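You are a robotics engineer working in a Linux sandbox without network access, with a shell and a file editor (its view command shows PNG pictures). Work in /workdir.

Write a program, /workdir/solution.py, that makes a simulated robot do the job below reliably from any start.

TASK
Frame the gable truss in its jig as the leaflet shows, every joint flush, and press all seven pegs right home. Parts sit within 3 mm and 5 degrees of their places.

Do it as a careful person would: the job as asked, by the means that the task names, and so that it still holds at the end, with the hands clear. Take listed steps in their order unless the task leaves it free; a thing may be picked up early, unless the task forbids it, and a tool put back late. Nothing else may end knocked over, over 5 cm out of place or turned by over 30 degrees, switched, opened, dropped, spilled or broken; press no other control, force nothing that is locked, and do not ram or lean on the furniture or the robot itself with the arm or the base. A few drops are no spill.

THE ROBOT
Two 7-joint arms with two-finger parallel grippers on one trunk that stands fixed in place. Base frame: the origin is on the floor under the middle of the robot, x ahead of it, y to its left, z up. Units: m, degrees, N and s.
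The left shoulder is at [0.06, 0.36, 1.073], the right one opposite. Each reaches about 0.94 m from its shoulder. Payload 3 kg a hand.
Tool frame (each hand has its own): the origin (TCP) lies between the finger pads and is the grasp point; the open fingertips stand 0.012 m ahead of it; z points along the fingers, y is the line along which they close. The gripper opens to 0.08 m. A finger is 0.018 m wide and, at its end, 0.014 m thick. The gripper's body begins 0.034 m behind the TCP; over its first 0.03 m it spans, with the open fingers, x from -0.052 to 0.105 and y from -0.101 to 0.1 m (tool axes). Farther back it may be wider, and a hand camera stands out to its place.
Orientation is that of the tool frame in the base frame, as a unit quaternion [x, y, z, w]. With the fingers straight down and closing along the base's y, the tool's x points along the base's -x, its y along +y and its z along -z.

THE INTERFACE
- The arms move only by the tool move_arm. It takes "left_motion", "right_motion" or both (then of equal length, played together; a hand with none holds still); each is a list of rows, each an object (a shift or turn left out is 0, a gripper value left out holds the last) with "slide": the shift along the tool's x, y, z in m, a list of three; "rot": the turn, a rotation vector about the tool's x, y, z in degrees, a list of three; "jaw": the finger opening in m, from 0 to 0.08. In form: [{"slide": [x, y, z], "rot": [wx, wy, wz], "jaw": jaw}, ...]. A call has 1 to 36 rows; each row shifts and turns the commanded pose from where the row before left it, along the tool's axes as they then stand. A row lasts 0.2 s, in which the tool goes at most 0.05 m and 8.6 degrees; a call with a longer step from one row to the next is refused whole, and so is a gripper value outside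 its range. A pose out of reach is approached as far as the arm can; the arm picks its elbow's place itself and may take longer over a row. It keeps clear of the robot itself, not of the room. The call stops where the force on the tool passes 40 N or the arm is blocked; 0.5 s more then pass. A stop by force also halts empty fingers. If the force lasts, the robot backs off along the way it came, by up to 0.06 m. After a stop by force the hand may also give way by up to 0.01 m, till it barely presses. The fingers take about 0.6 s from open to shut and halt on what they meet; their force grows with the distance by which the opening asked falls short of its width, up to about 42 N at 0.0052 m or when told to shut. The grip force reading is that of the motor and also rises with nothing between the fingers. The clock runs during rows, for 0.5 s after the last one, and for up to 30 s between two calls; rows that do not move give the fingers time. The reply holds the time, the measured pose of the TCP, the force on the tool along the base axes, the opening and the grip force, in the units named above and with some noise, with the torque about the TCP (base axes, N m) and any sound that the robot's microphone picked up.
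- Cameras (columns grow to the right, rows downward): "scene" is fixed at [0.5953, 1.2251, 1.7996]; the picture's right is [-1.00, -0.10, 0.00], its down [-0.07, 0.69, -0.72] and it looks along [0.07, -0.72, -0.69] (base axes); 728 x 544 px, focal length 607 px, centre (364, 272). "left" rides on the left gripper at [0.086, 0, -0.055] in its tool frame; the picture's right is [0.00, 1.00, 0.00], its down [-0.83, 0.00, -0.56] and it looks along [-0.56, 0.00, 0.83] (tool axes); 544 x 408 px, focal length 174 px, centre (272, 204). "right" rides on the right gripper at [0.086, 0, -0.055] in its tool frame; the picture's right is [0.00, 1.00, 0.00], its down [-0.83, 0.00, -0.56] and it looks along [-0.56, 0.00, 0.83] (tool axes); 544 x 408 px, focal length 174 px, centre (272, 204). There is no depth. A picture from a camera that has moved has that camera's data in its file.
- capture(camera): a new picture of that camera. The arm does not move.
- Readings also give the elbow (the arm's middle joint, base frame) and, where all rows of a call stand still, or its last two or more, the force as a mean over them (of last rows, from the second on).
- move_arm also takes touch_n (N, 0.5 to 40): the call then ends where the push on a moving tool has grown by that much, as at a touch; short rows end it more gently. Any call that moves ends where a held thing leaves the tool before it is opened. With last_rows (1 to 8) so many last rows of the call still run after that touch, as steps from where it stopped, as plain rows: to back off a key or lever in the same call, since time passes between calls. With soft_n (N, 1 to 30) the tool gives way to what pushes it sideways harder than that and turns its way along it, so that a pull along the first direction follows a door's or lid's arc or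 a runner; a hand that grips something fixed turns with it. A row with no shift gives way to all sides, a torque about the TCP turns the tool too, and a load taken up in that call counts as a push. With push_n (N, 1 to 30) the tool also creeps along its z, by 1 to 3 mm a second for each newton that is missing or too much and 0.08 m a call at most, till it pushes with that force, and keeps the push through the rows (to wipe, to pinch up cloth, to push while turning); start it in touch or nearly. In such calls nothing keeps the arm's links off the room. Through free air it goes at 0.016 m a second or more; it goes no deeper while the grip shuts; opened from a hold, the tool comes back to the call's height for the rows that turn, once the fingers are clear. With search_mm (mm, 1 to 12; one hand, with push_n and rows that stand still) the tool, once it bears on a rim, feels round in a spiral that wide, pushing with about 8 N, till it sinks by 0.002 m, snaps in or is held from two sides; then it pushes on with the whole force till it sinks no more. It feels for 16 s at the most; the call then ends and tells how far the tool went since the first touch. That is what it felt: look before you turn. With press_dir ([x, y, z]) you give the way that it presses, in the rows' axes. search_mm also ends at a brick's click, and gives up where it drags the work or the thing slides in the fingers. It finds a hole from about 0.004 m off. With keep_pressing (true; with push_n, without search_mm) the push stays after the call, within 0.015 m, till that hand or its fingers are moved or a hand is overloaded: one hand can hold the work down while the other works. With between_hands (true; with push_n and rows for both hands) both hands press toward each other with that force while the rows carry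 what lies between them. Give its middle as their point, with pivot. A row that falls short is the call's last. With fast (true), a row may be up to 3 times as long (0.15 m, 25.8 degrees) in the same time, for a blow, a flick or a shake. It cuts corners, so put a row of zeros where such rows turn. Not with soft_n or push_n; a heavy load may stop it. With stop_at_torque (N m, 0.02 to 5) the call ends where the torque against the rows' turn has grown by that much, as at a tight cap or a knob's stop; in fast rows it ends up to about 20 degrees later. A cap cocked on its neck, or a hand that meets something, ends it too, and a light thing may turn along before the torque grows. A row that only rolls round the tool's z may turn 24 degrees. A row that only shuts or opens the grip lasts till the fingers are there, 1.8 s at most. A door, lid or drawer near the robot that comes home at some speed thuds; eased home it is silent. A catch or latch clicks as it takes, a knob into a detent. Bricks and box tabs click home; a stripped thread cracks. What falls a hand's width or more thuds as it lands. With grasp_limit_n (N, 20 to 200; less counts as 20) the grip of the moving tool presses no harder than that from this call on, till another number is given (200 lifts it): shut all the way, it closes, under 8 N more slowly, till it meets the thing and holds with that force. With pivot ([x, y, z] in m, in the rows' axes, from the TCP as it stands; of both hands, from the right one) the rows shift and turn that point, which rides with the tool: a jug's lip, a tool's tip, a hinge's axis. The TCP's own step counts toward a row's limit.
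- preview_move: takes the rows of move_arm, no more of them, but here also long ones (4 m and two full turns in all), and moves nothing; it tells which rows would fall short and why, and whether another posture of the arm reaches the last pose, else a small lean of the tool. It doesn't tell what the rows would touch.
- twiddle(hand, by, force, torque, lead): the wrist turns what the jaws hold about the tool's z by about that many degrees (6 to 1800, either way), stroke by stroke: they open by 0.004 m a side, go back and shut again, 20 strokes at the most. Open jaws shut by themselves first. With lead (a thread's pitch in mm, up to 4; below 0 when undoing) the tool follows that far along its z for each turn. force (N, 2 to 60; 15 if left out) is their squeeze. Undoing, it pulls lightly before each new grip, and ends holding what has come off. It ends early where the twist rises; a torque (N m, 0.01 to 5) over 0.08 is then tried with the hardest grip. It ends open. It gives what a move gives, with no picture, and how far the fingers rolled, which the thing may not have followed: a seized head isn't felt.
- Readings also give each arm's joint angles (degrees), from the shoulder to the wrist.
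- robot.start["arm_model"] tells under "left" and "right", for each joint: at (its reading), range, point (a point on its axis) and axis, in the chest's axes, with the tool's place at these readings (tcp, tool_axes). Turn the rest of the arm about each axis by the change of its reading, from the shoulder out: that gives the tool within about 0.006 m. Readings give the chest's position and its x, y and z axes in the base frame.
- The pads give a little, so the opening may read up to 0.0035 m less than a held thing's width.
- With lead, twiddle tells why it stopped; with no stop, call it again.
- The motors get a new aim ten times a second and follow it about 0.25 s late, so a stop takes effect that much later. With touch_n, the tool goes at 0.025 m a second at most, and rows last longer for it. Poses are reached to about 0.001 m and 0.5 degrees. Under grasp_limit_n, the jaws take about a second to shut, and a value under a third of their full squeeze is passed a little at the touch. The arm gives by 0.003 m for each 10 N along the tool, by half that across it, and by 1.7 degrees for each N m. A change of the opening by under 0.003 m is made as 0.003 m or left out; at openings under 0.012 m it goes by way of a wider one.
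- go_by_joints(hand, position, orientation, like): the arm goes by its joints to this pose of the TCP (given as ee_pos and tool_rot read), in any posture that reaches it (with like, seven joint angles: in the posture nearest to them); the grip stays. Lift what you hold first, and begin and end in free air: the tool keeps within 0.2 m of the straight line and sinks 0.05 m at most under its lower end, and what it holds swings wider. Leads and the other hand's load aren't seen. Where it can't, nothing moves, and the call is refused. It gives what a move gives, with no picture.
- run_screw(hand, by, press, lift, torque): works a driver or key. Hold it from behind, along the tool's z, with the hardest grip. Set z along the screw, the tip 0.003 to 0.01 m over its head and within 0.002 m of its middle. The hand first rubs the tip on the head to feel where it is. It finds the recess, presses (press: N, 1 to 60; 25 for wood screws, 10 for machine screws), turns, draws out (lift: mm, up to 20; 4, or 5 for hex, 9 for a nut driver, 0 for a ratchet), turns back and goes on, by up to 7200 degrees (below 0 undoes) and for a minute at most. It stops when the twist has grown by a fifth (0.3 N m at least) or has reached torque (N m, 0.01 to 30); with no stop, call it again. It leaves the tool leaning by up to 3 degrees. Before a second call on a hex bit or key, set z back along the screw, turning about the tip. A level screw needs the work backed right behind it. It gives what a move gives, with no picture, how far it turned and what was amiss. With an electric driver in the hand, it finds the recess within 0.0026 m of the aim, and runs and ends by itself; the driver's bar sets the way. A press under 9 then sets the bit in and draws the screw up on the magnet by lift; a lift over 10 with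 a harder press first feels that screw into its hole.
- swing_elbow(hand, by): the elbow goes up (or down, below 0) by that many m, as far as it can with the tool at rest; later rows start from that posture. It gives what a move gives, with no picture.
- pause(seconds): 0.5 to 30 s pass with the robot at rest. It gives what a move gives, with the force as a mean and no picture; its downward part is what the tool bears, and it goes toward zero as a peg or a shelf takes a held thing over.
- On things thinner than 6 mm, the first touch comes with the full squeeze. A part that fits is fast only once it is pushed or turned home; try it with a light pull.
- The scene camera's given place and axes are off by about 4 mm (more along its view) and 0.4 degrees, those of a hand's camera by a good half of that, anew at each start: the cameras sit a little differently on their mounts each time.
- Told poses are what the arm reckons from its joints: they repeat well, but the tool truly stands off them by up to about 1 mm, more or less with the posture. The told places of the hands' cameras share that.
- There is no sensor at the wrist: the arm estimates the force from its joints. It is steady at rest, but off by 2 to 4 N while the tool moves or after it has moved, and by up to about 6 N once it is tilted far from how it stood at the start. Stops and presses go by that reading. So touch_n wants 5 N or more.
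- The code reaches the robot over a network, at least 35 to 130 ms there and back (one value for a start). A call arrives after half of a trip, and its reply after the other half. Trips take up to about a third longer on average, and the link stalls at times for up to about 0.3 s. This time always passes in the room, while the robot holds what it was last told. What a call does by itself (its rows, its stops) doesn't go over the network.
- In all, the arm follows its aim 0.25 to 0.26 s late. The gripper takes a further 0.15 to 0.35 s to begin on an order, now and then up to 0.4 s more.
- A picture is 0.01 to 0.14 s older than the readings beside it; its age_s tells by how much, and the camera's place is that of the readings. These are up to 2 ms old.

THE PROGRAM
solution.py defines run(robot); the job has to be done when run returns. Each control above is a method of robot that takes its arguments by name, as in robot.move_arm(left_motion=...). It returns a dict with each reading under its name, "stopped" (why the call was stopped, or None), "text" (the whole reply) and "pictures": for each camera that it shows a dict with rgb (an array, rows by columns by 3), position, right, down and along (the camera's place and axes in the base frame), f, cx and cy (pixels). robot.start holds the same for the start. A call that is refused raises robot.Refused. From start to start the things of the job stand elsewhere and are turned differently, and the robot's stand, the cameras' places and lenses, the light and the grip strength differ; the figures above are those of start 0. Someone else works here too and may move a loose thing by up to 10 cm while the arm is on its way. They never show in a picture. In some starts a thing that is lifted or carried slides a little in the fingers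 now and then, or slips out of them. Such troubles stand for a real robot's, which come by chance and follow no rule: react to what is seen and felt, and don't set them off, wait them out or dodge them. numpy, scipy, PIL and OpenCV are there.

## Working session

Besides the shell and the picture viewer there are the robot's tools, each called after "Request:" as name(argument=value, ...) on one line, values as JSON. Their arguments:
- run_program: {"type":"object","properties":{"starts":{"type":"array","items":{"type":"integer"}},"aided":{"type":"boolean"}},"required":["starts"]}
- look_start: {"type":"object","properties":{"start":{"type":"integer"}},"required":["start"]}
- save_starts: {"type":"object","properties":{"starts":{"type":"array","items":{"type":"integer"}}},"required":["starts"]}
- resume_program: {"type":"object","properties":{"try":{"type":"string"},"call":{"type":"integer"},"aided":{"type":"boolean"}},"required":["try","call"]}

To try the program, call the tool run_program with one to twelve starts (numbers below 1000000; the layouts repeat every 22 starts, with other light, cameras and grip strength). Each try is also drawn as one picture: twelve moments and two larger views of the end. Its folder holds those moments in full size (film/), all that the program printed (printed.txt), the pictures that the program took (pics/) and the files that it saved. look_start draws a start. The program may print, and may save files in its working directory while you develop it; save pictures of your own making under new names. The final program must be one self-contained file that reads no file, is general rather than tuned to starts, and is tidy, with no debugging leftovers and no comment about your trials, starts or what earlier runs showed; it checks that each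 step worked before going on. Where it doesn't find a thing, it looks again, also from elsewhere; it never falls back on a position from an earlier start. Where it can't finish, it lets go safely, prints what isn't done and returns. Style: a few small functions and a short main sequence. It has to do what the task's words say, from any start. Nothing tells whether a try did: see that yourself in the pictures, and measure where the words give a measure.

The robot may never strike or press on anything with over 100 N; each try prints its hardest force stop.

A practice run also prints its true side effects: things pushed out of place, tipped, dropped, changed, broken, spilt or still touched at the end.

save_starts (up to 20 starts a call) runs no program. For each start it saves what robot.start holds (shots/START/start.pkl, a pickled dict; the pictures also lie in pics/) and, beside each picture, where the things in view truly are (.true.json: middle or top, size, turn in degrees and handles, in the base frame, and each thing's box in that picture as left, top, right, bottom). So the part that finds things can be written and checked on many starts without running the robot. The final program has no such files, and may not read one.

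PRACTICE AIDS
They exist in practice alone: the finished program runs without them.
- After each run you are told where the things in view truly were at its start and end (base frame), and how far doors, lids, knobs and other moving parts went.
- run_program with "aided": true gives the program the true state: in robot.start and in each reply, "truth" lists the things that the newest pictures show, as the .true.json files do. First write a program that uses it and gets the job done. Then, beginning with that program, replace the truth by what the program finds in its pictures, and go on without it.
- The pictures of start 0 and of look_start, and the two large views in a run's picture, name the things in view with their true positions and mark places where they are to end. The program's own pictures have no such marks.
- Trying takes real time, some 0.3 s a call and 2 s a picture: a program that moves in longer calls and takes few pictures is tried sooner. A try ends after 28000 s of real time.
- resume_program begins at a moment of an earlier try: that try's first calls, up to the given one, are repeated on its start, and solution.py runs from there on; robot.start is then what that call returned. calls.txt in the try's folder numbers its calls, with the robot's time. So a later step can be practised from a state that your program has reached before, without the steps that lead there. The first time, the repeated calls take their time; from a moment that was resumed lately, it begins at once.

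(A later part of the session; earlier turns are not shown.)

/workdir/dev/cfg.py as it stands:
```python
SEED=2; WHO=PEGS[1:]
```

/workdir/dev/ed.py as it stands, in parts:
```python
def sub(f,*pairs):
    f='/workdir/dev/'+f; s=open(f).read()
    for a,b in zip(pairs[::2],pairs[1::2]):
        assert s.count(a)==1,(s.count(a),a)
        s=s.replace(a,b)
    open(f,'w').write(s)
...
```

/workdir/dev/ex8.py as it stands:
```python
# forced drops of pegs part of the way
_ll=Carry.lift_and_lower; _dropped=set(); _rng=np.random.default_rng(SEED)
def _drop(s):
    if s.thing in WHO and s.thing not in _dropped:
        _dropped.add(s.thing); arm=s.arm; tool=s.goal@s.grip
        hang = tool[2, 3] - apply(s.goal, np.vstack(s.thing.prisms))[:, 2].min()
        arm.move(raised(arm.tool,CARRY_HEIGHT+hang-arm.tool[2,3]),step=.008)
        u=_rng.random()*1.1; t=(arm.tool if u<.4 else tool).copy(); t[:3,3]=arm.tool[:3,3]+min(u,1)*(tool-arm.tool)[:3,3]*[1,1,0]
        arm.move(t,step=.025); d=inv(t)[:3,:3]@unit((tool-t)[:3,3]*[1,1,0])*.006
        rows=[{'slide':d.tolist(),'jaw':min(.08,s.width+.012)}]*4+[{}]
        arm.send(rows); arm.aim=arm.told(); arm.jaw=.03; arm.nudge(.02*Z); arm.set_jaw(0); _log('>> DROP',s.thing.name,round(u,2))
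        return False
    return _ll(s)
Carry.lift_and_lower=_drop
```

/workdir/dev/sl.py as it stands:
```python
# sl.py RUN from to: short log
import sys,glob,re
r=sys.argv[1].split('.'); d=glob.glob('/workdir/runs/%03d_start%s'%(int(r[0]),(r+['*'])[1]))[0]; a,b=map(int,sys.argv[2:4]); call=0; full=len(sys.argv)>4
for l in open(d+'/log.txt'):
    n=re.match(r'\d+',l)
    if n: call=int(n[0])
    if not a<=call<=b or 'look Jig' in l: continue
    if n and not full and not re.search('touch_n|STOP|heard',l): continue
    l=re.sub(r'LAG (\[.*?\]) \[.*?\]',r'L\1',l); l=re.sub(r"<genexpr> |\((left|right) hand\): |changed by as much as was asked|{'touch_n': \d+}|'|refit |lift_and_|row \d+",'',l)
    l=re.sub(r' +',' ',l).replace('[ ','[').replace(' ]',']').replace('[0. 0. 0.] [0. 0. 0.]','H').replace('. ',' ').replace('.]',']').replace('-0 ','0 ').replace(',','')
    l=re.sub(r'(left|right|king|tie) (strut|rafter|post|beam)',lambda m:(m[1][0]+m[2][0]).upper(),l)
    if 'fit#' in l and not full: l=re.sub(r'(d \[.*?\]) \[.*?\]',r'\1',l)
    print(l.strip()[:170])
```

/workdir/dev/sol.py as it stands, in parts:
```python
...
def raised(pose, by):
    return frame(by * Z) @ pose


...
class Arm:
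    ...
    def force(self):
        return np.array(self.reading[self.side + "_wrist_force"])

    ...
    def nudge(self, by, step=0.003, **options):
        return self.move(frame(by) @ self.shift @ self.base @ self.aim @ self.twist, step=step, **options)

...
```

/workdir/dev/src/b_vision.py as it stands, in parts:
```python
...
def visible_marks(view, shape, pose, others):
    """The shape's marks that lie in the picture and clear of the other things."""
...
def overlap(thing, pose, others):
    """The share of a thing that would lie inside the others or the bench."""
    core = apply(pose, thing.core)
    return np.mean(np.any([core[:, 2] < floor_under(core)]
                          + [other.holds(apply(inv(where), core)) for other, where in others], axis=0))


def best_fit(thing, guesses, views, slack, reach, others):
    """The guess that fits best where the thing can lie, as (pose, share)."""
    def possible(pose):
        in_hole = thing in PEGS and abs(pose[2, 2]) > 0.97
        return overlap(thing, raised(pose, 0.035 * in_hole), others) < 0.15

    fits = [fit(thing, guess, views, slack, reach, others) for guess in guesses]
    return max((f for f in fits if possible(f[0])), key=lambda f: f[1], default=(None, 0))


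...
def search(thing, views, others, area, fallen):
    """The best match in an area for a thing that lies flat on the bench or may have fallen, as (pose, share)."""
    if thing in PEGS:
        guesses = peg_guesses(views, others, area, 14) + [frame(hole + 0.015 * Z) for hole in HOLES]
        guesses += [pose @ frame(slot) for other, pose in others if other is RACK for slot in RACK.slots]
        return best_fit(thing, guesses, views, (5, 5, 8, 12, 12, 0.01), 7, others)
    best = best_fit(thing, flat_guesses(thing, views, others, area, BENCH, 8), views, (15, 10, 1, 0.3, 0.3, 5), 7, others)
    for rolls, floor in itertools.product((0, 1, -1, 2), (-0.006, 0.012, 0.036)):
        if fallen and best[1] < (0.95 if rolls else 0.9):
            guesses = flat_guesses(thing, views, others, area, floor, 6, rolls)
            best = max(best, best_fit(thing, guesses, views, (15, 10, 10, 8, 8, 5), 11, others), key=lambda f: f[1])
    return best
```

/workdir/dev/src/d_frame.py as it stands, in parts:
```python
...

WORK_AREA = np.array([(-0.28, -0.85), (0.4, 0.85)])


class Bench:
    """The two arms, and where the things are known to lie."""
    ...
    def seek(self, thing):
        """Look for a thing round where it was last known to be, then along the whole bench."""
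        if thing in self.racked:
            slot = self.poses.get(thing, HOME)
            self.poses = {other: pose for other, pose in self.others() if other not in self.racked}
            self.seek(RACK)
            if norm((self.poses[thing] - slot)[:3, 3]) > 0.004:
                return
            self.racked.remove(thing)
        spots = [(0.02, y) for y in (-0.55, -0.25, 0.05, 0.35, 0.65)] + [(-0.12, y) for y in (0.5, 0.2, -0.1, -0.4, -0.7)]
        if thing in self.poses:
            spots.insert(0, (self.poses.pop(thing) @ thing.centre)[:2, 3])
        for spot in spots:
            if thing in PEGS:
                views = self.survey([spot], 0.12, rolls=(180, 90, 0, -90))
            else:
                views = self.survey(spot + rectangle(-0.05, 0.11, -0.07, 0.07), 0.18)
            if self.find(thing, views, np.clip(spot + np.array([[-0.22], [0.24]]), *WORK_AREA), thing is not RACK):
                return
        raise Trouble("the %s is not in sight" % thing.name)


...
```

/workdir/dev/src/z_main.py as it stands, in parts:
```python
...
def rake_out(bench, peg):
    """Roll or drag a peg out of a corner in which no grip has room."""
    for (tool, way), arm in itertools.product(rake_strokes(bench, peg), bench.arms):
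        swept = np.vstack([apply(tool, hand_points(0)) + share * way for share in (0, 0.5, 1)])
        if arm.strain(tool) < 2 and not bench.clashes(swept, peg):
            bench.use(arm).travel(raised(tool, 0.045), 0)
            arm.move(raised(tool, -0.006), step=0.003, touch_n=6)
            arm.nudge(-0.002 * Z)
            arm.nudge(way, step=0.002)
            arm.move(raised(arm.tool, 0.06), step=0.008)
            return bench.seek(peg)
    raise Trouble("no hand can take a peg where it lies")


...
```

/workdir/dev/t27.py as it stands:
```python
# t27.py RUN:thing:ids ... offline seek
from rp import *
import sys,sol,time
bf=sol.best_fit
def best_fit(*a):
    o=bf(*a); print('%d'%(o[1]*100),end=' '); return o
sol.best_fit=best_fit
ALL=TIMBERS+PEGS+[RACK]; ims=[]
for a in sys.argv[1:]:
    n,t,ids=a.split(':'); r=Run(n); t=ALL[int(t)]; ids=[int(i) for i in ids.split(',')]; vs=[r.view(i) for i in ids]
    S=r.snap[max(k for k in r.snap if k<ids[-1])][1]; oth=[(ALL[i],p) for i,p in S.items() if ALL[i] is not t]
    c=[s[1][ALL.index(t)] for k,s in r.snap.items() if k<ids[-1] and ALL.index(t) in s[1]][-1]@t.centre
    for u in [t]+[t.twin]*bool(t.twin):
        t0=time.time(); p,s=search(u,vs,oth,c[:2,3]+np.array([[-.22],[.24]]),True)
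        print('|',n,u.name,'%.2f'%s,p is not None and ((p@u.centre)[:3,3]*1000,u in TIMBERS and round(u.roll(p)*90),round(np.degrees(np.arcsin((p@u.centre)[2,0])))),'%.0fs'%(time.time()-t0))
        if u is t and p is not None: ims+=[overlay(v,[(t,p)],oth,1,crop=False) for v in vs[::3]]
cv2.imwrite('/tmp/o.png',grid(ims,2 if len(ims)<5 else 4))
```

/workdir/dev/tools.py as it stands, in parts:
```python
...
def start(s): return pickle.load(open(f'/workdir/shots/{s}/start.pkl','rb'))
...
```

```bash
cd /workdir/dev; python3 sl.py 29 0 2000 | grep -E ">>|rake" | cut -c1-140; cat /workdir/runs/029*/printed.txt | tail -5
```

```text
>> frame_truss [1 0 0.9 0 0.7 0 0.6 0 1.1 0 0.8 0]
>> plan_carry None
215 l rake_out [-36 -61.6 23.9] w0.0 F [0.7 -1.2 1.3] STOP
>> search (peg [221 224 226 228] 0.84 [-33.3 -83.6 7.4] [60.92 68.71 -66.24])
>> plan_carry None
231 l rake_out [-31 -59.9 20] w0.0 F [-0.4 -2.6 0.5]
>> search (peg [238 241 243 245] 0.95 [-64.6 -88.1 5] [66.36 71.12 -66.34])
>> plan_carry (peg left [-7.5 0 -22.5] lean 90 y+1 [-163.8 -136.2 -6] [23.51 87.75 -23.51] True)
>> plan_carry (peg right [-10.5 0 -3] lean 45 y+1 [0 -260 25] [0 0 105] True)
>> plan_carry (peg left [0 0 0] lean 0 y+1 [0 260 25] [0 0 15] True)
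>> plan_carry (peg left [0 0 0] lean 0 y+1 [0 260 25] [0 0 15] True)
>> press_peg (array([0. 260. 0]) True)
>> plan_carry (peg left [0 0 0] lean 12 y+1 [118.1 102.5 25] [0 0 30] True)
>> DROP peg 0.29
>> search (peg [326 328 330 332] 0.97 [5.4 -595.3 39.3] [73.16 60.38 -78.73])
>> plan_carry (peg right [0 0 0] lean 30 y+1 [0 -260 25] [0 0 105] True)
>> search (peg [342 344 346 348] 0.56 [-50.9 -333.4 5.6] [-107.7 33.93 106.99])
>> search (peg [352 354 356 358] 0.77 [-27.6 -344.4 7.4] [3.42 90.11 -3.42])
>> plan_carry None
362 r rake_out [-49.9 -341.1 22.6] w0.0 F [-2.3 0.0 5.9] L[0.1 0.2 2.6]
364 r rake_out [-62.5 -344 22.6] w0.0 F [-1.0 1.3 0.9] STOP passed its limit at 40 N
>> search (peg [369 371 373 375] 0.64 [116.7 -102 65.4] [1.32 6.05 0])
>> search (peg [379 381 383 385] 0.72 [-83 -341.2 5.2] [-127.08 11.95 115.37])
>> plan_carry (peg right [-7.5 0 -46.5] lean 90 y+1 [-153.8 -173.8 -6] [-46.72 80.93 46.72] True)
>> plan_carry (peg left [-10.5 0 -3] lean 45 y+1 [118.1 102.5 25] [0 0 -90] True)
>> plan_carry (peg left [0 0 0] lean 0 y+1 [118.1 102.5 25] [0 0 0] True)
>> press_peg (array([118.1 102.5 0]) True)
>> plan_carry (peg right [0 0 0] lean 0 y+1 [0 -260 25] [0 0 30] True)
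>> DROP peg 0.33
>> search (peg [449 451 453 455] 0.8 [-42.4 -398.5 -2.7] [-75.51 57.81 84.1])
>> plan_carry (peg right [-7.5 0 -22.5] lean 90 y+1 [-163.8 -136.2 -6] [23.51 87.75 -23.51] True)
>> plan_carry (peg left [-10.5 0 -3] lean 45 y+1 [184.1 14.5 25] [0 0 -90] True)
>> plan_carry (peg left [0 0 0] lean 0 y+1 [184.1 14.5 25] [0 0 0] True)
>> press_peg (array([184.1 14.5 0]) True)
>> plan_carry (peg right [0 0 0] lean 24 y+1 [0 0 25] [0 0 45] True)
>> DROP peg 0.9
>> search (peg [521 524 526 528] 0.95 [-6 -49.6 87] [-0.15 0.04 0])
>> plan_carry (peg left [0 0 0] lean 0 y+1 [0 0 25] [0 0 -15] True)
>> plan_carry (peg left [0 0 0] lean 0 y+1 [0 0 25] [0 0 -15] True)
>> press_peg (array([0. 0. 0]) True)
>> plan_carry (peg right [0 0 0] lean 0 y+1 [0 -260 25] [0 0 30] True)
>> DROP peg 0.1
>> search (peg [570 572 574 576] 0.94 [-1.8 -561.7 20.5] [33.73 86.19 -33.2])
>> plan_carry None
580 r rake_out [-15 -542.7 38.2] w0.0 F [-0.9 0.3 2.1] STOP
>> search (peg [586 588 590 592] 0.92 [-60.3 -524 21.4] [-103.14 39.06 103.13])
>> plan_carry (peg right [-10.5 0 -3] lean 36 y+1 [0 -260 25] [0 0 105] True)
>> plan_carry (peg left [0 0 0] lean 6 y+1 [184.1 -14.5 25] [0 0 -15] True)
>> plan_carry (peg left [0 0 0] lean 0 y+1 [184.1 -14.5 25] [0 0 -15] True)
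>> press_peg (array([184.1 -14.5 0]) True)
>> plan_carry (peg right [0 0 0] lean 30 y+1 [118.1 -102.5 25] [0 0 15] True)
>> search (peg block [647 649 651 653] 0.98 [-25.6 -552.2 -13.7] [0.22 -0.13 -97.36])
>> restock [0.25 0.18 0.91 0.85 0.2 0.17 0.19 0.0]
>> plan_carry (peg right [0 0 0] lean 30 y+1 [118.1 -102.5 25] [0 0 15] True)
>> DROP peg 0.66
>> search (peg [672 675 677 679] 0.83 [138.2 -233.8 4.6] [-3.97 94.16 3.27])
>> plan_carry (peg left [-7.5 0 -22.5] lean 90 y+1 [-140 122.5 -6] [-69.28 69.28 69.28] True)
>> plan_carry (peg left [-10.5 0 -3] lean 36 y+1 [118.1 -102.5 25] [0 0 45] True)
>> plan_carry (peg left [0 0 0] lean 0 y+1 [118.1 -102.5 25] [0 0 -15] True)
>> press_peg (array([118.1 -102.5 0]) True)
>> plan_carry (peg right [0 0 0] lean 0 y+1 [0 -260 25] [0 0 30] True)
>> DROP peg 0.8
>> search (peg [741 743 745 747] 0.78 [2.6 -305.9 44] [-3.91 90.87 3.91])
>> plan_carry (peg left [-10.5 0 -3] lean 36 y+1 [0 -260 25] [0 0 -105] True)
>> plan_carry (peg right [0 0 0] lean 0 y+1 [0 -260 25] [0 0 30] True)
>> press_peg (array([0. -260. 0]) True)
real s 1671
```

```bash
cd /workdir/dev; python3 sl.py 29 331 341 f | cut -c1-150; python3 sl.py 29 361 366 f| cut -c1-150; python3 sl.py 29 579 584 f| cut -c1-150; python3 st.py 29 | grep -o "FORCE@[0-9]*"; awk '{print}' /workdir/runs/029*/joints.txt | python3 -c "
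import sys,re
m={'l':[], 'r':[]}
for l in sys.stdin:
    q=[int(x) for x in re.findall(r'-?\d+',l.split('] [')[1])]; m[l.split()[1]].append((abs(q[2]),int(l.split()[0]),q))
for k in m: print(k,sorted(m[k])[::-1][:60:8])"
```

```text
331 r travel [-10.8 -327.7 119.8] w80.1 F [-0.3 0.2 1.0]
>> search (peg [326 328 330 332] 0.97 [5.4 -595.3 39.3] [73.16 60.38 -78.73])
>> plan_carry (peg right [0 0 0] lean 30 y+1 [0 -260 25] [0 0 105] True)
334 r travel [4.6 -595.6 94.4] w80.1 F [1.2 1.3 0.4]
335 r travel [5.6 -595.3 76.4] w27.5 F [-0.2 2.7 0.9]
fit#38 peg [336] 0.49 d [-4.8 -2.3 -5.8] [0.06 0.1 -0] at [4.3 -588.9 -6.4] [73.04 60.93 -79.23]
337 r let_go [5.4 -595.5 75.9] w27.5 F [-0.2 2.8 1.0]
338 r let_go [5.5 -595.3 105.8] w27.5 F [0.5 1.8 0.6]
341 r travel [5.6 -595 120.4] w79.4 F [0.1 0.3 0.6]
361 r travel [-50.3 -341.7 70.8] w0.0 F [0.8 0.8 1.9]
362 r rake_out [-49.9 -341.1 22.6] w0.0 F [-2.3 0.0 5.9] L[0.1 0.2 2.6]
363 r rake_out [-49.9 -340.8 22.6] w0.0 F [-3.5 0.6 9.7] L[0.1 0.5 4.6]
364 r rake_out [-62.5 -344 22.6] w0.0 F [-1.0 1.3 0.9] STOP passed its limit at 40 N
365 r rake_out [-62.9 -344.4 82.6] w0.0 F [-1.5 0.7 0.6]
579 r travel [-15.1 -542.3 86.1] w0.0 F [0.0 0.1 0.6]
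580 r rake_out [-15 -542.7 38.2] w0.0 F [-0.9 0.3 2.1] STOP
581 r rake_out [-14.8 -542.5 38.2] w0.0 F [-2.1 0.5 6.2]
582 r rake_out [-45.7 -542 38.1] w0.0 F [1.7 -1.2 5.8]
583 r rake_out [-45.8 -541.9 97.7] w0.0 F [-0.3 0.4 1.0]
FORCE@364
FORCE@783
l [(71, 697, [48, -15, -71, 136, -18, 50, 13]), (42, 689, [44, 23, -42, 144, 42, 23, 54]), (40, 223, [55, 27, -40, 122, 26, 40, 71]), (37, 240, [56, 28, -37, 119, 26, 40, 72]), (32, 420, [-34, 53, 32, 83, 20, 59, -113]), (30, 674, [47, 53, -30, 73, 27, 60, 76]), (26, 229, [44, 27, -26, 120, 20, 36, 9]), (24, 534, [39, 27, -24, 116, 18, 39, -11])]
r [(73, 668, [50, -18, -73, 136, -22, 51, 16]), (56, 278, [-26, 65, 56, 100, -10, 36, -87]), (43, 448, [-26, 30, 43, 118, -30, 42, -159]), (28, 457, [-9, 28, 28, 119, -22, 37, -71]), (26, 378, [-19, 28, 26, 114, -18, 41, -167]), (24, 587, [-19, 24, 24, 119, -16, 39, -79]), (23, 341, [-21, 25, 23, 118, -15, 39, -169]), (22, 271, [37, 49, 22, 100, -78, 63, -39])]
```

```bash
cd /workdir/dev; python3 - <<'P'
from ed import *
sub('src/b_vision.py','''        return overlap(thing, raised(pose, 0.035 * in_hole), others) < 0.15
''','''        return (overlap(thing, raised(pose, 0.035 * in_hole), others) < 0.15
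                and sum(len(visible_marks(view, thing, pose, others)[0]) for view in views) > 80)
''','''best where the thing can lie, as''','''best where the thing can lie and be seen, as''')
sub('src/z_main.py','''            arm.nudge(-0.002 * Z)
            arm.nudge(way, step=0.002)
''','''            if arm.force[2] < 4:
                arm.nudge(-0.0015 * Z)
            arm.nudge(way, step=0.002, touch_n=15)
''')
P
./build.sh; sed -i 's/for v in vs\[::3\]\]/for v in vs[::3]] if t not in PEGS else [cv2.resize(overlay(v,[(t,p)],oth,3),(240,240)) for v in vs]/' t27.py; python3 t27.py 29:7:326,328,330,332 29:7:369,371,373,375 29:7:379,381,383,385 29:12:741,743,745,747; python3 sl.py 29 776 786 f| cut -c1-150
```

```text
77 | 29 peg 0.77 (array([ -26.8, -341.9,    4.5]), False, -88) 8s
55 | 29 peg 0.55 (array([ -86.2, -343.7,   13.4]), False, -80) 8s
50 | 29 peg 0.51 (array([  11.2, -358.7,    3.3]), False, -84) 8s
74 | 29 peg 0.74 (array([ -41.9, -309.3,   46.3]), False, -87) 8s
776 r travel [-0.2 -260.6 103] w0.0 F [-0.5 -0.6 1.9]
777 r press_peg [0.2 -260 78.6] w0.0 F [-1.3 1.2 7.8] L[0.2 0 2.6]
778 r press [-0.3 -260 77.2] w0.0 F [-2.7 -0.8 6.2] L[-0.3 0 4.2]
779 r press [0.5 -260.2 72.3] w0.0 F [-0.4 -0.2 6.2]
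780 r press [0.7 -260 71.9] w0.0 F [-1.2 -0.8 10.5] L[0.8 0.4 4.9]
781 r press [0.9 -260.1 70.9] w0.0 F [-3.8 -2.4 16.3] L[1 0.6 6.9]
782 r press [0.6 -260.3 70.3] w0.0 F [-3.5 -0.1 18.5] L[1 0.8 9.3]
783 r press [-0.1 -260.7 66.3] w5.3 F [-0.8 -0.3 2.0] STOP passed its limit at 40 N [heard: snap]
784 r press [0.3 -260.5 66.2] w0.0 F [-1.2 0.3 3.7]
785 r press [0.6 -260.1 66.1] w0.0 F [-2.5 -1.8 14.2] L[0.3 0.5 2.9]
786 r press [1 -260 66.1] w0.0 F [-3.9 -2.9 19.6] L[0.8 1 5.9]
```

View /tmp/o.png

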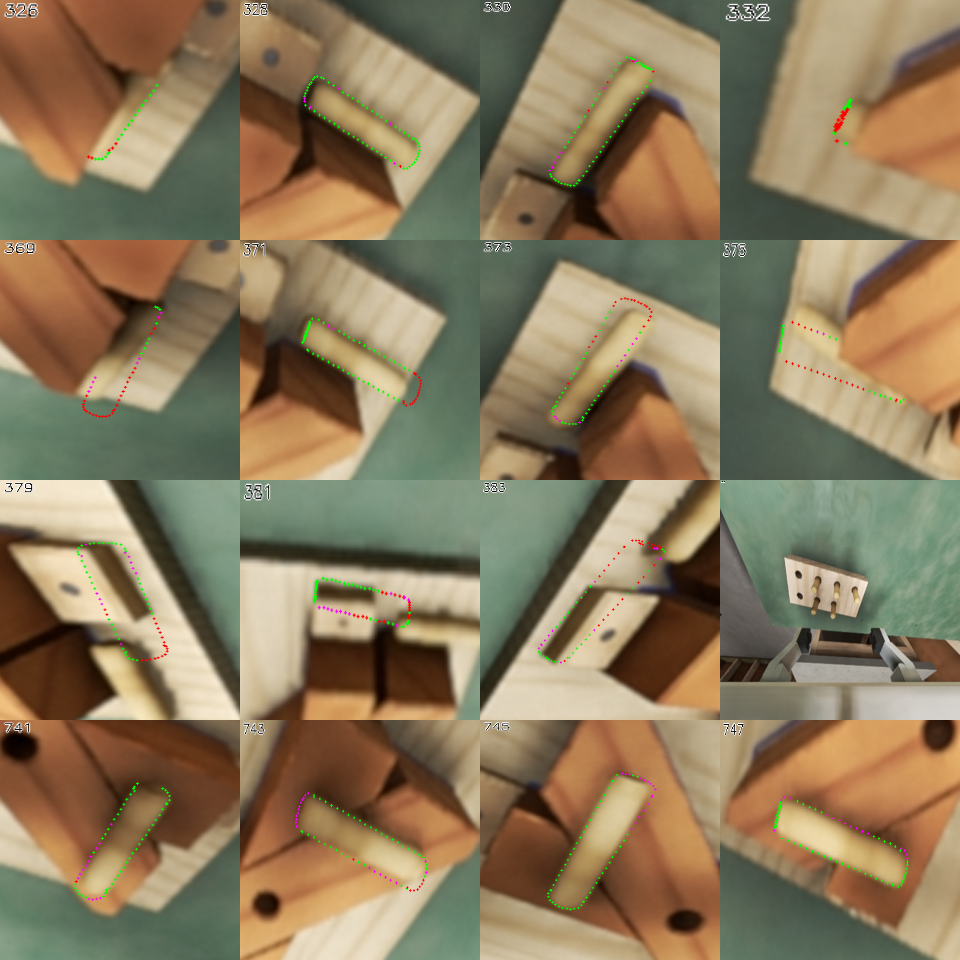

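```bash
cd /workdir/dev; python3 - <<'P'
from ed import *
sub('src/b_vision.py','''        return best_fit(thing, guesses, views, (5, 5, 8, 12, 12, 0.01), 7, others)''','''        return max((best_fit(thing, guesses, views, (5 * give, 5, 8, 12, 12 * give, 0.01), 7, others)
                    for give in (1, 0.01)), key=lambda f: f[1])''')
P
./build.sh; python3 t27.py 29:7:326,328,330,332 29:7:369,371,373,375 29:7:379,381,383,385 29:12:741,743,745,747 29:8:449,451,453,455 29:11:672,675,677,679 & python3 t30.py 25 26 | cut -c1-100; wait
```

```text
77 76 | 29 peg 0.77 (array([ -26.8, -341.9,    4.5]), False, -88) 10s
55 61 | 29 peg 0.61 (array([ -87.3, -338.8,    6. ]), False, -90) 10s
50 73 | 29 peg 0.74 (array([ -38.6, -342.5,    6. ]), False, -90) 9s
74 77 | 29 peg 0.78 (array([   2.6, -305.8,   44. ]), False, -90) 10s
80 77 | 29 peg 0.80 (array([ -42.4, -398.5,   -2.7]), False, -84) 9s
82 84 | 29 peg 0.85 (array([ 138. , -233.5,    6. ]), False, -90) 9s
25 0 true [  6.4 -81.   65. ] 0.92 (array([  6.4, -80.4,  64.3]), 'tilt 0 yaw -48', 'ov 0.00') 10s
25 1 true [  52.3 -149.9    4.9] 0.90 (array([  51.7, -149.5,    5.7]), 'tilt 89 yaw -126', 'ov 0.00
25 2 true [ 138.2 -201.1    4.9] 0.95 (array([ 137.8, -201.1,    6. ]), 'tilt 89 yaw -27', 'ov 0.00'
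25 3 true [ 167.  -265.2    4.8] 0.80 (array([ 165.6, -263.7,    6.4]), 'tilt 87 yaw 7', 'ov 0.00') 
25 4 true [  94.9 -291.     4.6] 0.84 (array([  93.8, -291.5,    6. ]), 'tilt 89 yaw -20', 'ov 0.00'
25 5 true [  39.7 -413.9   -7.7] 0.91 (array([  39.1, -413.7,   -6. ]), 'tilt 89 yaw -150', 'ov 0.00
25 6 true [  35.2 -590.9   19.9] 0.93 (array([  35.6, -590.7,   21.4]), 'tilt 89 yaw -117', 'ov 0.00
26 0 true [ -58.8 -263.     2.6] 0.79 (array([ -57.2, -261.8,    6.5]), 'tilt 87 yaw 6', 'ov 0.00') 
26 1 true [  52.6 -124.3   23.5] 0.93 (array([  53.5, -124.4,   26.6]), 'tilt 0 yaw 112', 'ov 0.00')
26 2 true [  75.6 -170.4   62.4] 0.96 (array([  77.3, -170.6,   64.8]), 'tilt 0 yaw -44', 'ov 0.00')
26 3 true [  96.  -319.4    2.2] 0.89 (array([  98. , -320. ,    5.4]), 'tilt 89 yaw 41', 'ov 0.00')
26 4 true [   8.3 -263.2   62.4] 0.93 (array([   9.4, -262.9,   64.9]), 'tilt 0 yaw 116', 'ov 0.00')
26 5 true [ -34.3 -409.    -9.6] 0.71 (array([ -32.4, -408.2,   -3.8]), 'tilt 87 yaw -26', 'ov 0.00'
26 6 true [  69.4 -551.4   18. ] 0.92 (array([  71.1, -550.9,   21.7]), 'tilt 88 yaw 42', 'ov 0.00')
```

```bash
cd /workdir/dev; python3 - <<'P'
from ed import *
sub('src/d_frame.py','''        spots = [(0.02, y) for y in (-0.55, -0.25, 0.05, 0.35, 0.65)] + [(-0.12, y) for y in (0.5, 0.2, -0.1, -0.4, -0.7)]
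        if thing in self.poses:
            spots.insert(0, (self.poses.pop(thing) @ thing.centre)[:2, 3])
        for spot in spots:''','''        last = [(self.poses.pop(thing) @ thing.centre)[:2, 3]] if thing in self.poses else []
        for spot in last + [spot - 0.04 for spot in last] + LOOKOUTS:''',
'''WORK_AREA = np.array([(-0.28, -0.85), (0.4, 0.85)])
''','''WORK_AREA = np.array([(-0.28, -0.85), (0.4, 0.85)])
LOOKOUTS = [(0.04, -0.55), (0.1, -0.25), (0.14, -0.08), (0.14, 0.1), (0.1, 0.35), (0.04, 0.65),
            (-0.12, 0.5), (-0.1, 0.2), (-0.1, -0.1), (-0.12, -0.4), (-0.12, -0.7)]
''')
sub('ex8.py','''Carry.lift_and_lower=_drop''','''Carry.lift_and_lower=_drop
_run0=_run
def _run(robot):
    global _rng
    _rng=np.random.default_rng(SEED+int(robot.start['pictures']['scene']['rgb'].sum())); _run0(robot)''')
P
echo "SEED=3; WHO=TIMBERS
def drive_peg(*a): pass" > cfg.py;  ./build.sh dbg.py cfg.py ex8.py
```

```text
(no output)
```

Request:
run_program(starts=[25,26,24,29])

```text
start 25: the program ran to its end; ended at 1104 s after 402 calls; force stops 0; side effects: none; picture: runs/030_start25/film.png
truly, at the start (base frame, m): tie beam middle [0.497, 0.381, 0.759], turned -90.0 degrees; king post middle [0.667, 0.926, 0.759], turned 147.0 degrees; left strut middle [0.463, 0.809, 0.759], turned -100.0 degrees; right strut middle [0.474, -0.13, 0.759], turned 85.0 degrees; left rafter middle [0.766, 0.767, 0.759], turned -1.0 degrees; right rafter middle [0.814, -0.087, 0.759], turned -1.0 degrees; oak peg middle [0.549, -0.177, 0.775], turned -91.0 degrees; oak peg middle [0.592, -0.178, 0.775], turned -91.0 degrees; oak peg middle [0.635, -0.179, 0.775], turned -91.0 degrees; oak peg middle [0.678, -0.179, 0.775], turned -91.0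 degrees; oak peg middle [0.549, -0.219, 0.775], turned -91.0 degrees; oak peg middle [0.592, -0.22, 0.775], turned -91.0 degrees; oak peg middle [0.635, -0.221, 0.775], turned -91.0 degrees; peg block middle [0.613, -0.199, 0.754], turned -91.0 degrees
truly, at the end (base frame, m): tie beam middle [0.506, 0.299, 0.759], turned -90.0 degrees; king post middle [0.667, 0.926, 0.759], turned 147.0 degrees; left strut middle [0.463, 0.809, 0.759], turned -100.0 degrees; right strut middle [0.474, -0.13, 0.759], turned 85.0 degrees; left rafter middle [0.766, 0.767, 0.759], turned -1.0 degrees; right rafter middle [0.814, -0.087, 0.759], turned -1.0 degrees; oak peg middle [0.549, -0.177, 0.775], turned -91.0 degrees; oak peg middle [0.592, -0.178, 0.775], turned -91.0 degrees; oak peg middle [0.635, -0.179, 0.775], turned -91.0 degrees; oak peg middle [0.678, -0.179, 0.775], turned -91.0 degrees; oak peg middle [0.549, -0.219, 0.775], turned -91.0 degrees; oak peg middle [0.592, -0.22, 0.775], turned -91.0 degrees; oak peg middle [0.635, -0.221, 0.775], turned -91.0 degrees; peg block middle [0.613, -0.199, 0.754], turned -91.0 degrees
Stopped: the tie beam would not go into its place. Not in place: tie beam, king post, left strut, right strut, left rafter, right rafter, 7 of the pegs.
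real s 1337

start 26: the program ran to its end; ended at 1700 s after 716 calls; force stops 0; side effects: none; picture: runs/030_start26/film.png
truly, at the start (base frame, m): tie beam middle [0.497, 0.178, 0.759], turned -90.0 degrees; king post middle [0.751, 0.725, 0.759], turned 170.0 degrees; right strut middle [0.5, -0.36, 0.759], turned 101.0 degrees; left rafter middle [0.834, 0.619, 0.759], turned -2.0 degrees; right rafter middle [0.748, -0.235, 0.759], turned 2.0 degrees; oak peg middle [0.668, -0.317, 0.775], turned -125.0 degrees; oak peg middle [0.703, -0.342, 0.775], turned -125.0 degrees; oak peg middle [0.738, -0.366, 0.775], turned -125.0 degrees; oak peg middle [0.773, -0.391, 0.775], turned -125.0 degrees; oak peg middle [0.643, -0.351, 0.775], turned -125.0 degrees; oak peg middle [0.678, -0.376, 0.775], turned -125.0 degrees; oak peg middle [0.714, -0.401, 0.775], turned -125.0 degrees; peg block middle [0.708, -0.371, 0.754], turned -125.0 degrees
truly, at the end (base frame, m): tie beam middle [0.644, 0.2, 0.771], turned -90.0 degrees; king post middle [0.731, 0.2, 0.771], turned 0.0 degrees; left strut middle [0.728, 0.259, 0.771], turned -126.0 degrees; right strut middle [0.729, 0.141, 0.771], turned -54.0 degrees; left rafter middle [0.716, 0.364, 0.771], turned -53.0 degrees; right rafter middle [0.716, 0.036, 0.771], turned -127.0 degrees; oak peg middle [0.668, -0.317, 0.775], turned -125.0 degrees; oak peg middle [0.703, -0.342, 0.775], turned -125.0 degrees; oak peg middle [0.738, -0.366, 0.775], turned -125.0 degrees; oak peg middle [0.773, -0.391, 0.775], turned -125.0 degrees; oak peg middle [0.643, -0.351, 0.775], turned -125.0 degrees; oak peg middle [0.678, -0.376, 0.775], turned -125.0 degrees; oak peg middle [0.714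, -0.401, 0.775], turned -125.0 degrees; peg block middle [0.708, -0.371, 0.754], turned -125.0 degrees
real s 1989

start 24: the program ran to its end; ended at 1133 s after 479 calls; force stops 0; side effects: truss strut r on the floor; picture: runs/030_start24/film.png
truly, at the start (base frame, m): tie beam middle [0.484, 0.226, 0.759], turned -91.0 degrees; king post middle [0.811, 0.834, 0.759], turned -22.0 degrees; left strut middle [0.526, 0.741, 0.759], turned -90.0 degrees; right strut middle [0.632, -0.365, 0.759], turned 161.0 degrees; left rafter middle [0.807, 0.71, 0.759], turned 0.0 degrees; right rafter middle [0.735, -0.165, 0.759], turned -2.0 degrees; oak peg middle [0.539, -0.237, 0.775], turned -93.0 degrees; oak peg middle [0.582, -0.24, 0.775], turned -93.0 degrees; oak peg middle [0.625, -0.242, 0.775], turned -93.0 degrees; oak peg middle [0.668, -0.245, 0.775], turned -93.0 degrees; oak peg middle [0.537, -0.279, 0.775], turned -93.0 degrees; oak peg middle [0.58, -0.282, 0.775], turned -93.0 degrees; oak peg middle [0.623, -0.284, 0.775], turned -93.0 degrees; peg block middle [0.603, -0.262, 0.754], turned -93.0 degrees
truly, at the end (base frame, m): tie beam middle [0.644, 0.25, 0.771], turned -90.0 degrees; king post middle [0.731, 0.25, 0.771], turned 0.0 degrees; left strut middle [0.728, 0.309, 0.771], turned -127.0 degrees; right strut middle [0.208, -0.335, 0.016], turned 82.0 degrees; left rafter middle [0.807, 0.71, 0.759], turned 0.0 degrees; right rafter middle [0.735, -0.165, 0.759], turned -2.0 degrees; oak peg middle [0.539, -0.237, 0.775], turned -93.0 degrees; oak peg middle [0.582, -0.24, 0.775], turned -93.0 degrees; oak peg middle [0.625, -0.242, 0.775], turned -93.0 degrees; oak peg middle [0.668, -0.245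, 0.775], turned -93.0 degrees; oak peg middle [0.535, -0.278, 0.776], turned -92.0 degrees; oak peg middle [0.58, -0.28, 0.776], turned -93.0 degrees; oak peg middle [0.623, -0.282, 0.776], turned -95.0 degrees; peg block middle [0.603, -0.262, 0.754], turned -93.0 degrees
Stopped: the right strut is not in sight. Not in place: right strut, left rafter, right rafter, 7 of the pegs.
real s 1420

start 29: the program ran to its end; ended at 1207 s after 451 calls; force stops 0; side effects: none; picture: runs/030_start29/film.png
truly, at the start (base frame, m): tie beam middle [0.541, 0.12, 0.759], turned -87.0 degrees; king post middle [0.827, 0.728, 0.759], turned -150.0 degrees; left strut middle [0.609, 0.617, 0.759], turned -100.0 degrees; right strut middle [0.652, -0.459, 0.759], turned 168.0 degrees; left rafter middle [0.904, 0.558, 0.759], turned -6.0 degrees; right rafter middle [0.764, -0.258, 0.759], turned -1.0 degrees; oak peg middle [0.57, -0.33, 0.775], turned -92.0 degrees; oak peg middle [0.613, -0.331, 0.775], turned -92.0 degrees; oak peg middle [0.656, -0.333, 0.775], turned -92.0 degrees; oak peg middle [0.699, -0.335, 0.775], turned -92.0 degrees; oak peg middle [0.569, -0.372, 0.775], turned -92.0 degrees; oak peg middle [0.612, -0.373, 0.775], turned -92.0 degrees; oak peg middle [0.655, -0.375, 0.775], turned -92.0 degrees; peg block middle [0.634, -0.353, 0.754], turned -92.0 degrees
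truly, at the end (base frame, m): tie beam middle [0.55, 0.151, 0.759], turned 90.0 degrees; king post middle [0.827, 0.728, 0.759], turned -150.0 degrees; left strut middle [0.609, 0.617, 0.759], turned -100.0 degrees; right strut middle [0.652, -0.459, 0.759], turned 168.0 degrees; left rafter middle [0.904, 0.558, 0.759], turned -6.0 degrees; right rafter middle [0.764, -0.258, 0.759], turned -1.0 degrees; oak peg middle [0.57, -0.33, 0.775], turned -92.0 degrees; oak peg middle [0.613, -0.331, 0.775], turned -92.0 degrees; oak peg middle [0.656, -0.333, 0.775], turned -92.0 degrees; oak peg middle [0.699, -0.335, 0.775], turned -92.0 degrees; oak peg middle [0.569, -0.372, 0.775], turned -92.0 degrees; oak peg middle [0.612, -0.373, 0.775], turned -92.0 degrees; oak peg middle [0.655, -0.375, 0.775], turned -92.0 degrees; peg block middle [0.634, -0.353, 0.754], turned -92.0 degrees
Stopped: the tie beam would not go into its place. Not in place: tie beam, king post, left strut, right strut, left rafter, right rafter, 7 of the pegs.
real s 1386
```

```bash
cd /workdir/dev; python3 st.py 30
```

```text
030_start24 479  TBl(seek0.68@60)(miss#26)(seek0.67@74)(seek0.91@82) TBl TBl. KPlS KPl(seek0.94@175) KPl. LSl(seek0.95@219)(seek0.75@219) LSl.(seek0.92@258)(seek0.53@258) TIP LSl.(seek0.97@291)(seek0.72@291) TIP LSl. RSr(thud)(seek0.48@333)(seek0.48@342)(seek0.92@353)(seek0.56@353) RSr(miss#163)(seek0.42@370)(seek0.36@381)(seek0.52@392)(seek0.4@402)(seek0.46@410)(seek0.52@418)(seek0.33@428)(seek0.67@436)(seek0.41@444)(seek0.34@452)(seek0.27@460)(seek0.31@469)(seek0.36@477)
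030_start25 402  TBl(seek0.79@58) TBl.(seek0.97@94) TIP TBl.(seek0.89@124) TIP TBl(miss#55)(seek0.91@139) TBl.(seek0.97@169) TIP TBl.(seek0.89@199) TIP TBl(seek0.91@215) TBl.(seek0.97@245) TIP TBl.(seek0.83@277) TIP TBl(seek0.85@293) TBl.(seek0.97@323) TIP TBl.(seek0.89@355) TIP TBl(miss#158)(seek0.92@370) TBl.(seek0.96@400) TIP
030_start26 716 (seek0.74@51)(seek0.82@51) TBl(seek0.92@73) TBl. KPl(seek0.97@118) KPl. KPlS LSr(miss#69)(seek0.52@169)(seek0.82@180)(seek0.8@180) LSr(miss#79)(seek0.15@197)(seek0.69@209)(seek0.73@209)(seek0.72@220)(seek0.81@220) LSr(miss#93)(seek0.27@237)(seek0.74@248)(seek0.84@248)(seek0.79@259)(seek0.79@259) LSr(miss#107)(seek0.58@276)(seek0.81@287)(seek0.8@287) LSr(miss#117)(seek0.19@304)(seek0.73@316)(seek0.71@316) LSr(miss#127)(seek0.68@333)(seek0.67@344)(seek0.68@355)(seek0.81@355)(seek0.45@365)(seek0.31@375)(seek0.19@383)(seek0.98@393)(seek0.74@393) LSl(seek0.97@414)(seek0.73@414) LSl.(seek0.96@447)(seek0.94@447) TIP LSl.(seek0.97@480)(seek0.74@480) TIP LSl.. RSr(seek0.97@532)(seek0.89@532) RSr.(seek0.98@566)(seek0.92@566) TIP RSl. RSl. LRl(seek0.98@622)(seek0.94@622) TBlS(miss#271)(seek0.84@646) LRl. RRr(LOST@674)(seek0.97@689)(seek0.89@689) RRr.
030_start29 450  TBl(seek0.69@60) TBl.(seek0.87@96) TIP TBl.(seek0.98@126) TIP TBl.(seek0.83@156) TIP TBl.(seek0.96@186) TIP TBl.(seek0.83@216) TIP TBl(miss#93). TBr.(seek0.96@268) TIP TBl.(seek0.83@298) TIP TBl(miss#128).(seek0.98@328) TIP TBl.(seek0.81@358) TIP TBl(miss#154).(seek0.94@388) TIP TBl.(seek0.84@418) TIP TBl.(seek0.97@448) TIP
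```

```bash
cd /workdir/dev; python3 sl.py 30.26 0 415 | grep -E ">> (search|DROP)" | cut -c1-130; python3 sl.py 30.29 40 130 | grep -E ">>" | cut -c1-130;  python3 sl.py 30.25 40 170 | grep -E ">>" | cut -c1-130; python3 sl.py 30.24 305 365 | grep -E ">>|thud|fit" | cut -c1-130
```

```text
>> search (TB [17 19 21 36 38 40] 0.92 [-146.9 -22.5 3.9] [0.03 -0.54 0.27])
>> search (RR [17 19 21 36 38 40] 0.97 [104.4 -434.6 15.7] [0.27 -0.61 128.86])
>> search (LR [17 19 21 36 38 40] 0.98 [190 419.3 16.1] [-0.07 -0.08 51.39])
>> search (LR [17 19 21 36 38 40] 0.98 [190 419.3 16.1] [-0.07 -0.08 51.39])
>> search (RR [17 19 21 36 38 40] 0.69 [189.7 419.3 16.1] [0 -0.19 -54.78])
>> search (KP [17 19 21 36 38 40] 0.99 [99 526.4 15.4] [0.13 -0.3 169.62])
>> search (LS [17 19 21 36 38 40] 0.78 [-145.4 -551.5 15.3] [-0.01 -0.03 48.16])
>> search (RS [17 19 21 36 38 40] 1.0 [-145.5 -551.3 16] [-0.07 -0.16 154.42])
>> search (RS [17 19 21 36 38 40] 1.0 [-145.5 -551.3 16] [-0.07 -0.16 154.42])
>> search (LS [17 19 21 36 38 40] 0.78 [-145.4 -551.5 15.3] [-0.01 -0.03 48.16])
>> search (peg block [17 19 21 36 38 40] 1.0 [63.9 -570.7 -13] [-0.06 -0.09 -125.55])
>> search (LS [44 46 50 52] 0.74 [101.9 -450.7 32.8] [160.37 80.97 -0.95])
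>> search (RS [44 46 50 52] 0.82 [-12.4 -434.9 37.9] [-80.54 40.37 46.64])
>> DROP TB 0.39
>> search (TB [68 70 72 74] 0.92 [-87.9 -13.3 16.4] [0 0.54 -0.56])
>> DROP KP 0.51
>> search (KP [112 114 117 119] 0.97 [96.1 251.9 39] [0.57 4.07 -2.96])
>> search (LS [162 164 168 170] 0.52 [-16.6 -426.6 53.8] [-48.3 98.29 95.02])
>> search (LS [173 175 179 181] 0.82 [191.7 -426.8 39.7] [-87.94 -43.67 -36.18])
>> search (RS [173 175 179 181] 0.8 [197.2 -423.9 37.4] [-78.7 40.08 46.18])
>> search (LS [190 192 196 198] 0.15 [22.6 -208.7 53.7] [77.45 162.38 -3.59])
>> search (LS [202 204 208 210] 0.69 [194.8 -433 31.5] [80.05 -154.11 9.79])
>> search (RS [202 204 208 210] 0.73 [177.6 -432.2 31.4] [77.67 161.89 -10.36])
>> search (LS [213 215 219 221] 0.72 [130.2 -433.9 35.3] [-49.23 98.26 98.26])
>> search (RS [213 215 219 221] 0.81 [-12.1 -435.4 38.5] [-80.08 40.16 46.17])
>> search (LS [230 232 236 238] 0.27 [13.2 -271 50.1] [-114.85 42.45 -99.33])
>> search (LS [241 243 247 249] 0.74 [197 -426 42.4] [-90.45 -45.01 -35.93])
>> search (RS [241 243 247 249] 0.84 [204.3 -422.8 39.9] [-80.4 41.28 46.26])
>> search (LS [252 254 258 260] 0.79 [87.6 -436.4 38] [-49.18 98.45 98.98])
>> search (RS [252 254 258 260] 0.79 [-12.7 -441.7 43.8] [-83.81 42.02 47.03])
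>> search (LS [269 271 275 277] 0.58 [-23.5 -421 47.8] [-54.64 111.27 86.73])
>> search (LS [280 282 286 288] 0.81 [187.2 -425.6 42.2] [-89.23 -44.15 -35.4])
>> search (RS [280 282 286 288] 0.8 [200 -422.6 39.3] [-80.22 41.56 46.26])
>> search (LS [297 299 303 305] 0.19 [19.2 -216.6 52.7] [25.36 84.45 30.51])
>> search (LS [309 311 315 317] 0.73 [120.8 -419.2 38.7] [-130.39 -65.69 -19.93])
>> search (RS [309 311 315 317] 0.71 [176.6 -432.9 33.7] [-76.09 -160.38 5.44])
>> search (LS [326 328 332 334] 0.68 [197.6 -428.1 46.9] [-47.22 93.12 95.79])
>> search (LS [337 339 343 345] 0.67 [-10.7 -291.1 46.2] [-169.48 53.68 -12.44])
>> search (LS [348 350 354 356] 0.68 [-35.7 -442.1 43.9] [-48.9 98.42 97.98])
>> search (RS [348 350 354 356] 0.81 [-12.8 -436.8 41.2] [-68.65 35.1 50.27])
>> search (LS [359 361 364 366] 0.45 [-5 -130.7 55.5] [-27.78 -87.08 25.48])
>> search (LS [370 372 374 376] 0.31 [-7.8 -140.5 51.8] [-28.6 -89.25 29.38])
>> search (LS [378 380 382 384] 0.19 [0.6 197.9 45.1] [168.35 -63.54 -0.49])
>> search (LS [386 388 392 394] 0.98 [-110.6 492 15.5] [0.04 0.41 24.75])
>> search (RS [386 388 392 394] 0.74 [-111.9 482.5 -1.2] [43.38 -168.11 13.55])
>> DROP LS 0.19
>> search (LS [409 411 413 415] 0.97 [-60.9 449.2 -3.6] [-118.61 -134.09 1.49])
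>> search (RS [409 411 413 415] 0.73 [-66.6 443.7 -3.8] [-179.3 14.48 2.76])
>> DROP TB 0.89
>> search (TB [55 57 59 61] 0.69 [-0.5 1.5 25.5] [-2.8 -178.24 1.68])
>> plan_carry (TB left [-40 0 -7] lean 0 y+1 [-87 50 38] [-180 0 -0] True)
>> search (TB [91 93 95 97] 0.87 [-115.7 52.5 6.5] [0.07 89.65 0.04])
>> tip_over (TB left)
>> plan_carry (TB left [40 9 2] lean 0 y+0 [-106 0 19] [0 90 0] True)
>> search (TB [121 123 125 127] 0.98 [-138.1 -0.2 7.2] [128.36 0.04 -126.1])
>> tip_over (TB left)
>> plan_carry (TB left [40 9 2] lean 0 y+0 [-106 0 19] [0 90 0] True)
>> DROP TB 0.52
>> search (TB [53 55 57 59] 0.79 [-68.4 14.6 19.4] [-0.04 91.02 0.12])
>> plan_carry (TB left [-40 9 2] lean 0 y+0 [-106 -50 19] [0 90 0] True)
>> search (TB [89 91 93 95] 0.97 [-145.8 -57.8 8.1] [-0.41 -92.33 -0.33])
>> tip_over (TB left)
>> plan_carry (TB left [40 -9 2] lean 0 y+0 [-106 50 19] [-127.28 0 -127.28] True)
>> search (TB [119 121 123 125] 0.89 [-129.4 48.6 6.8] [0.03 101.49 0.02])
>> tip_over (TB left)
>> plan_carry (TB left [40 9 2] lean 0 y+0 [-106 0 19] [0 90 0] True)
>> search (TB [134 136 138 140] 0.91 [-130.4 46.4 10.2] [179.96 -0.01 -1.78])
>> plan_carry (TB left [-40 0 -7] lean 0 y-1 [-87 50 38] [0 180 0] True)
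>> search (TB [164 166 168 170] 0.97 [-136 47 8] [0.11 -92.1 0.08])
>> tip_over (TB left)
>> plan_carry (TB left [-40 -9 2] lean 0 y+0 [-106 -50 19] [-127.28 0 -127.28] True)
fit#145 LS [310] 0.98 d [0.2 0.5 -1.5] at [0.2 0.8 -1.4] [-0.15 -0.24 0.06]
fit#146 LS [310] 0.97 d [-0.9 0 -0] at [-0.4 0.1 -0] [0 0 0.06]
>> plan_carry (RS right [-15 0 -0] lean 0 y-1 [-173 -194 -12] [0 0 -36.87] True)
fit#148 RS [315] 0.88 d [-1.1 0.4 -1.5] at [-108.6 -547.8 -13.6] [-0.24 -0.39 -146.48]
fit#149 RS [315] 0.89 d [0.6 0 -0] at [-109.1 -547.6 -12] [0 0 -146.31]
322 r _drop [-43.5 -524.1 113.1] w43.9 F [0.0 -0.5 1.2] [heard: thud]
>> DROP RS 0.22
>> search (RS [328 330 332 334] 0.48 [105.8 -424.4 31.6] [158.04 -80.54 -13.45])
>> search (RS [337 339 341 343] 0.48 [64.8 -709.5 12] [151.65 -72.83 27.94])
>> search (RS [346 348 352 354] 0.92 [67.6 -414.3 46.8] [-51.41 -89.06 -99.39])
>> search (LS [346 348 352 354] 0.56 [144.3 -708.7 12.7] [66.8 -141.67 12.81])
>> plan_carry (RS right [0 6 -9] lean 0 y+0 [-106 -256 -17] [106.1 35.37 106.1] True)
fit#163 RS [358] 0.00 d [0 0 -0] at [-22.4 -349.3 18.8] [-51.41 -89.06 -99.39]
```

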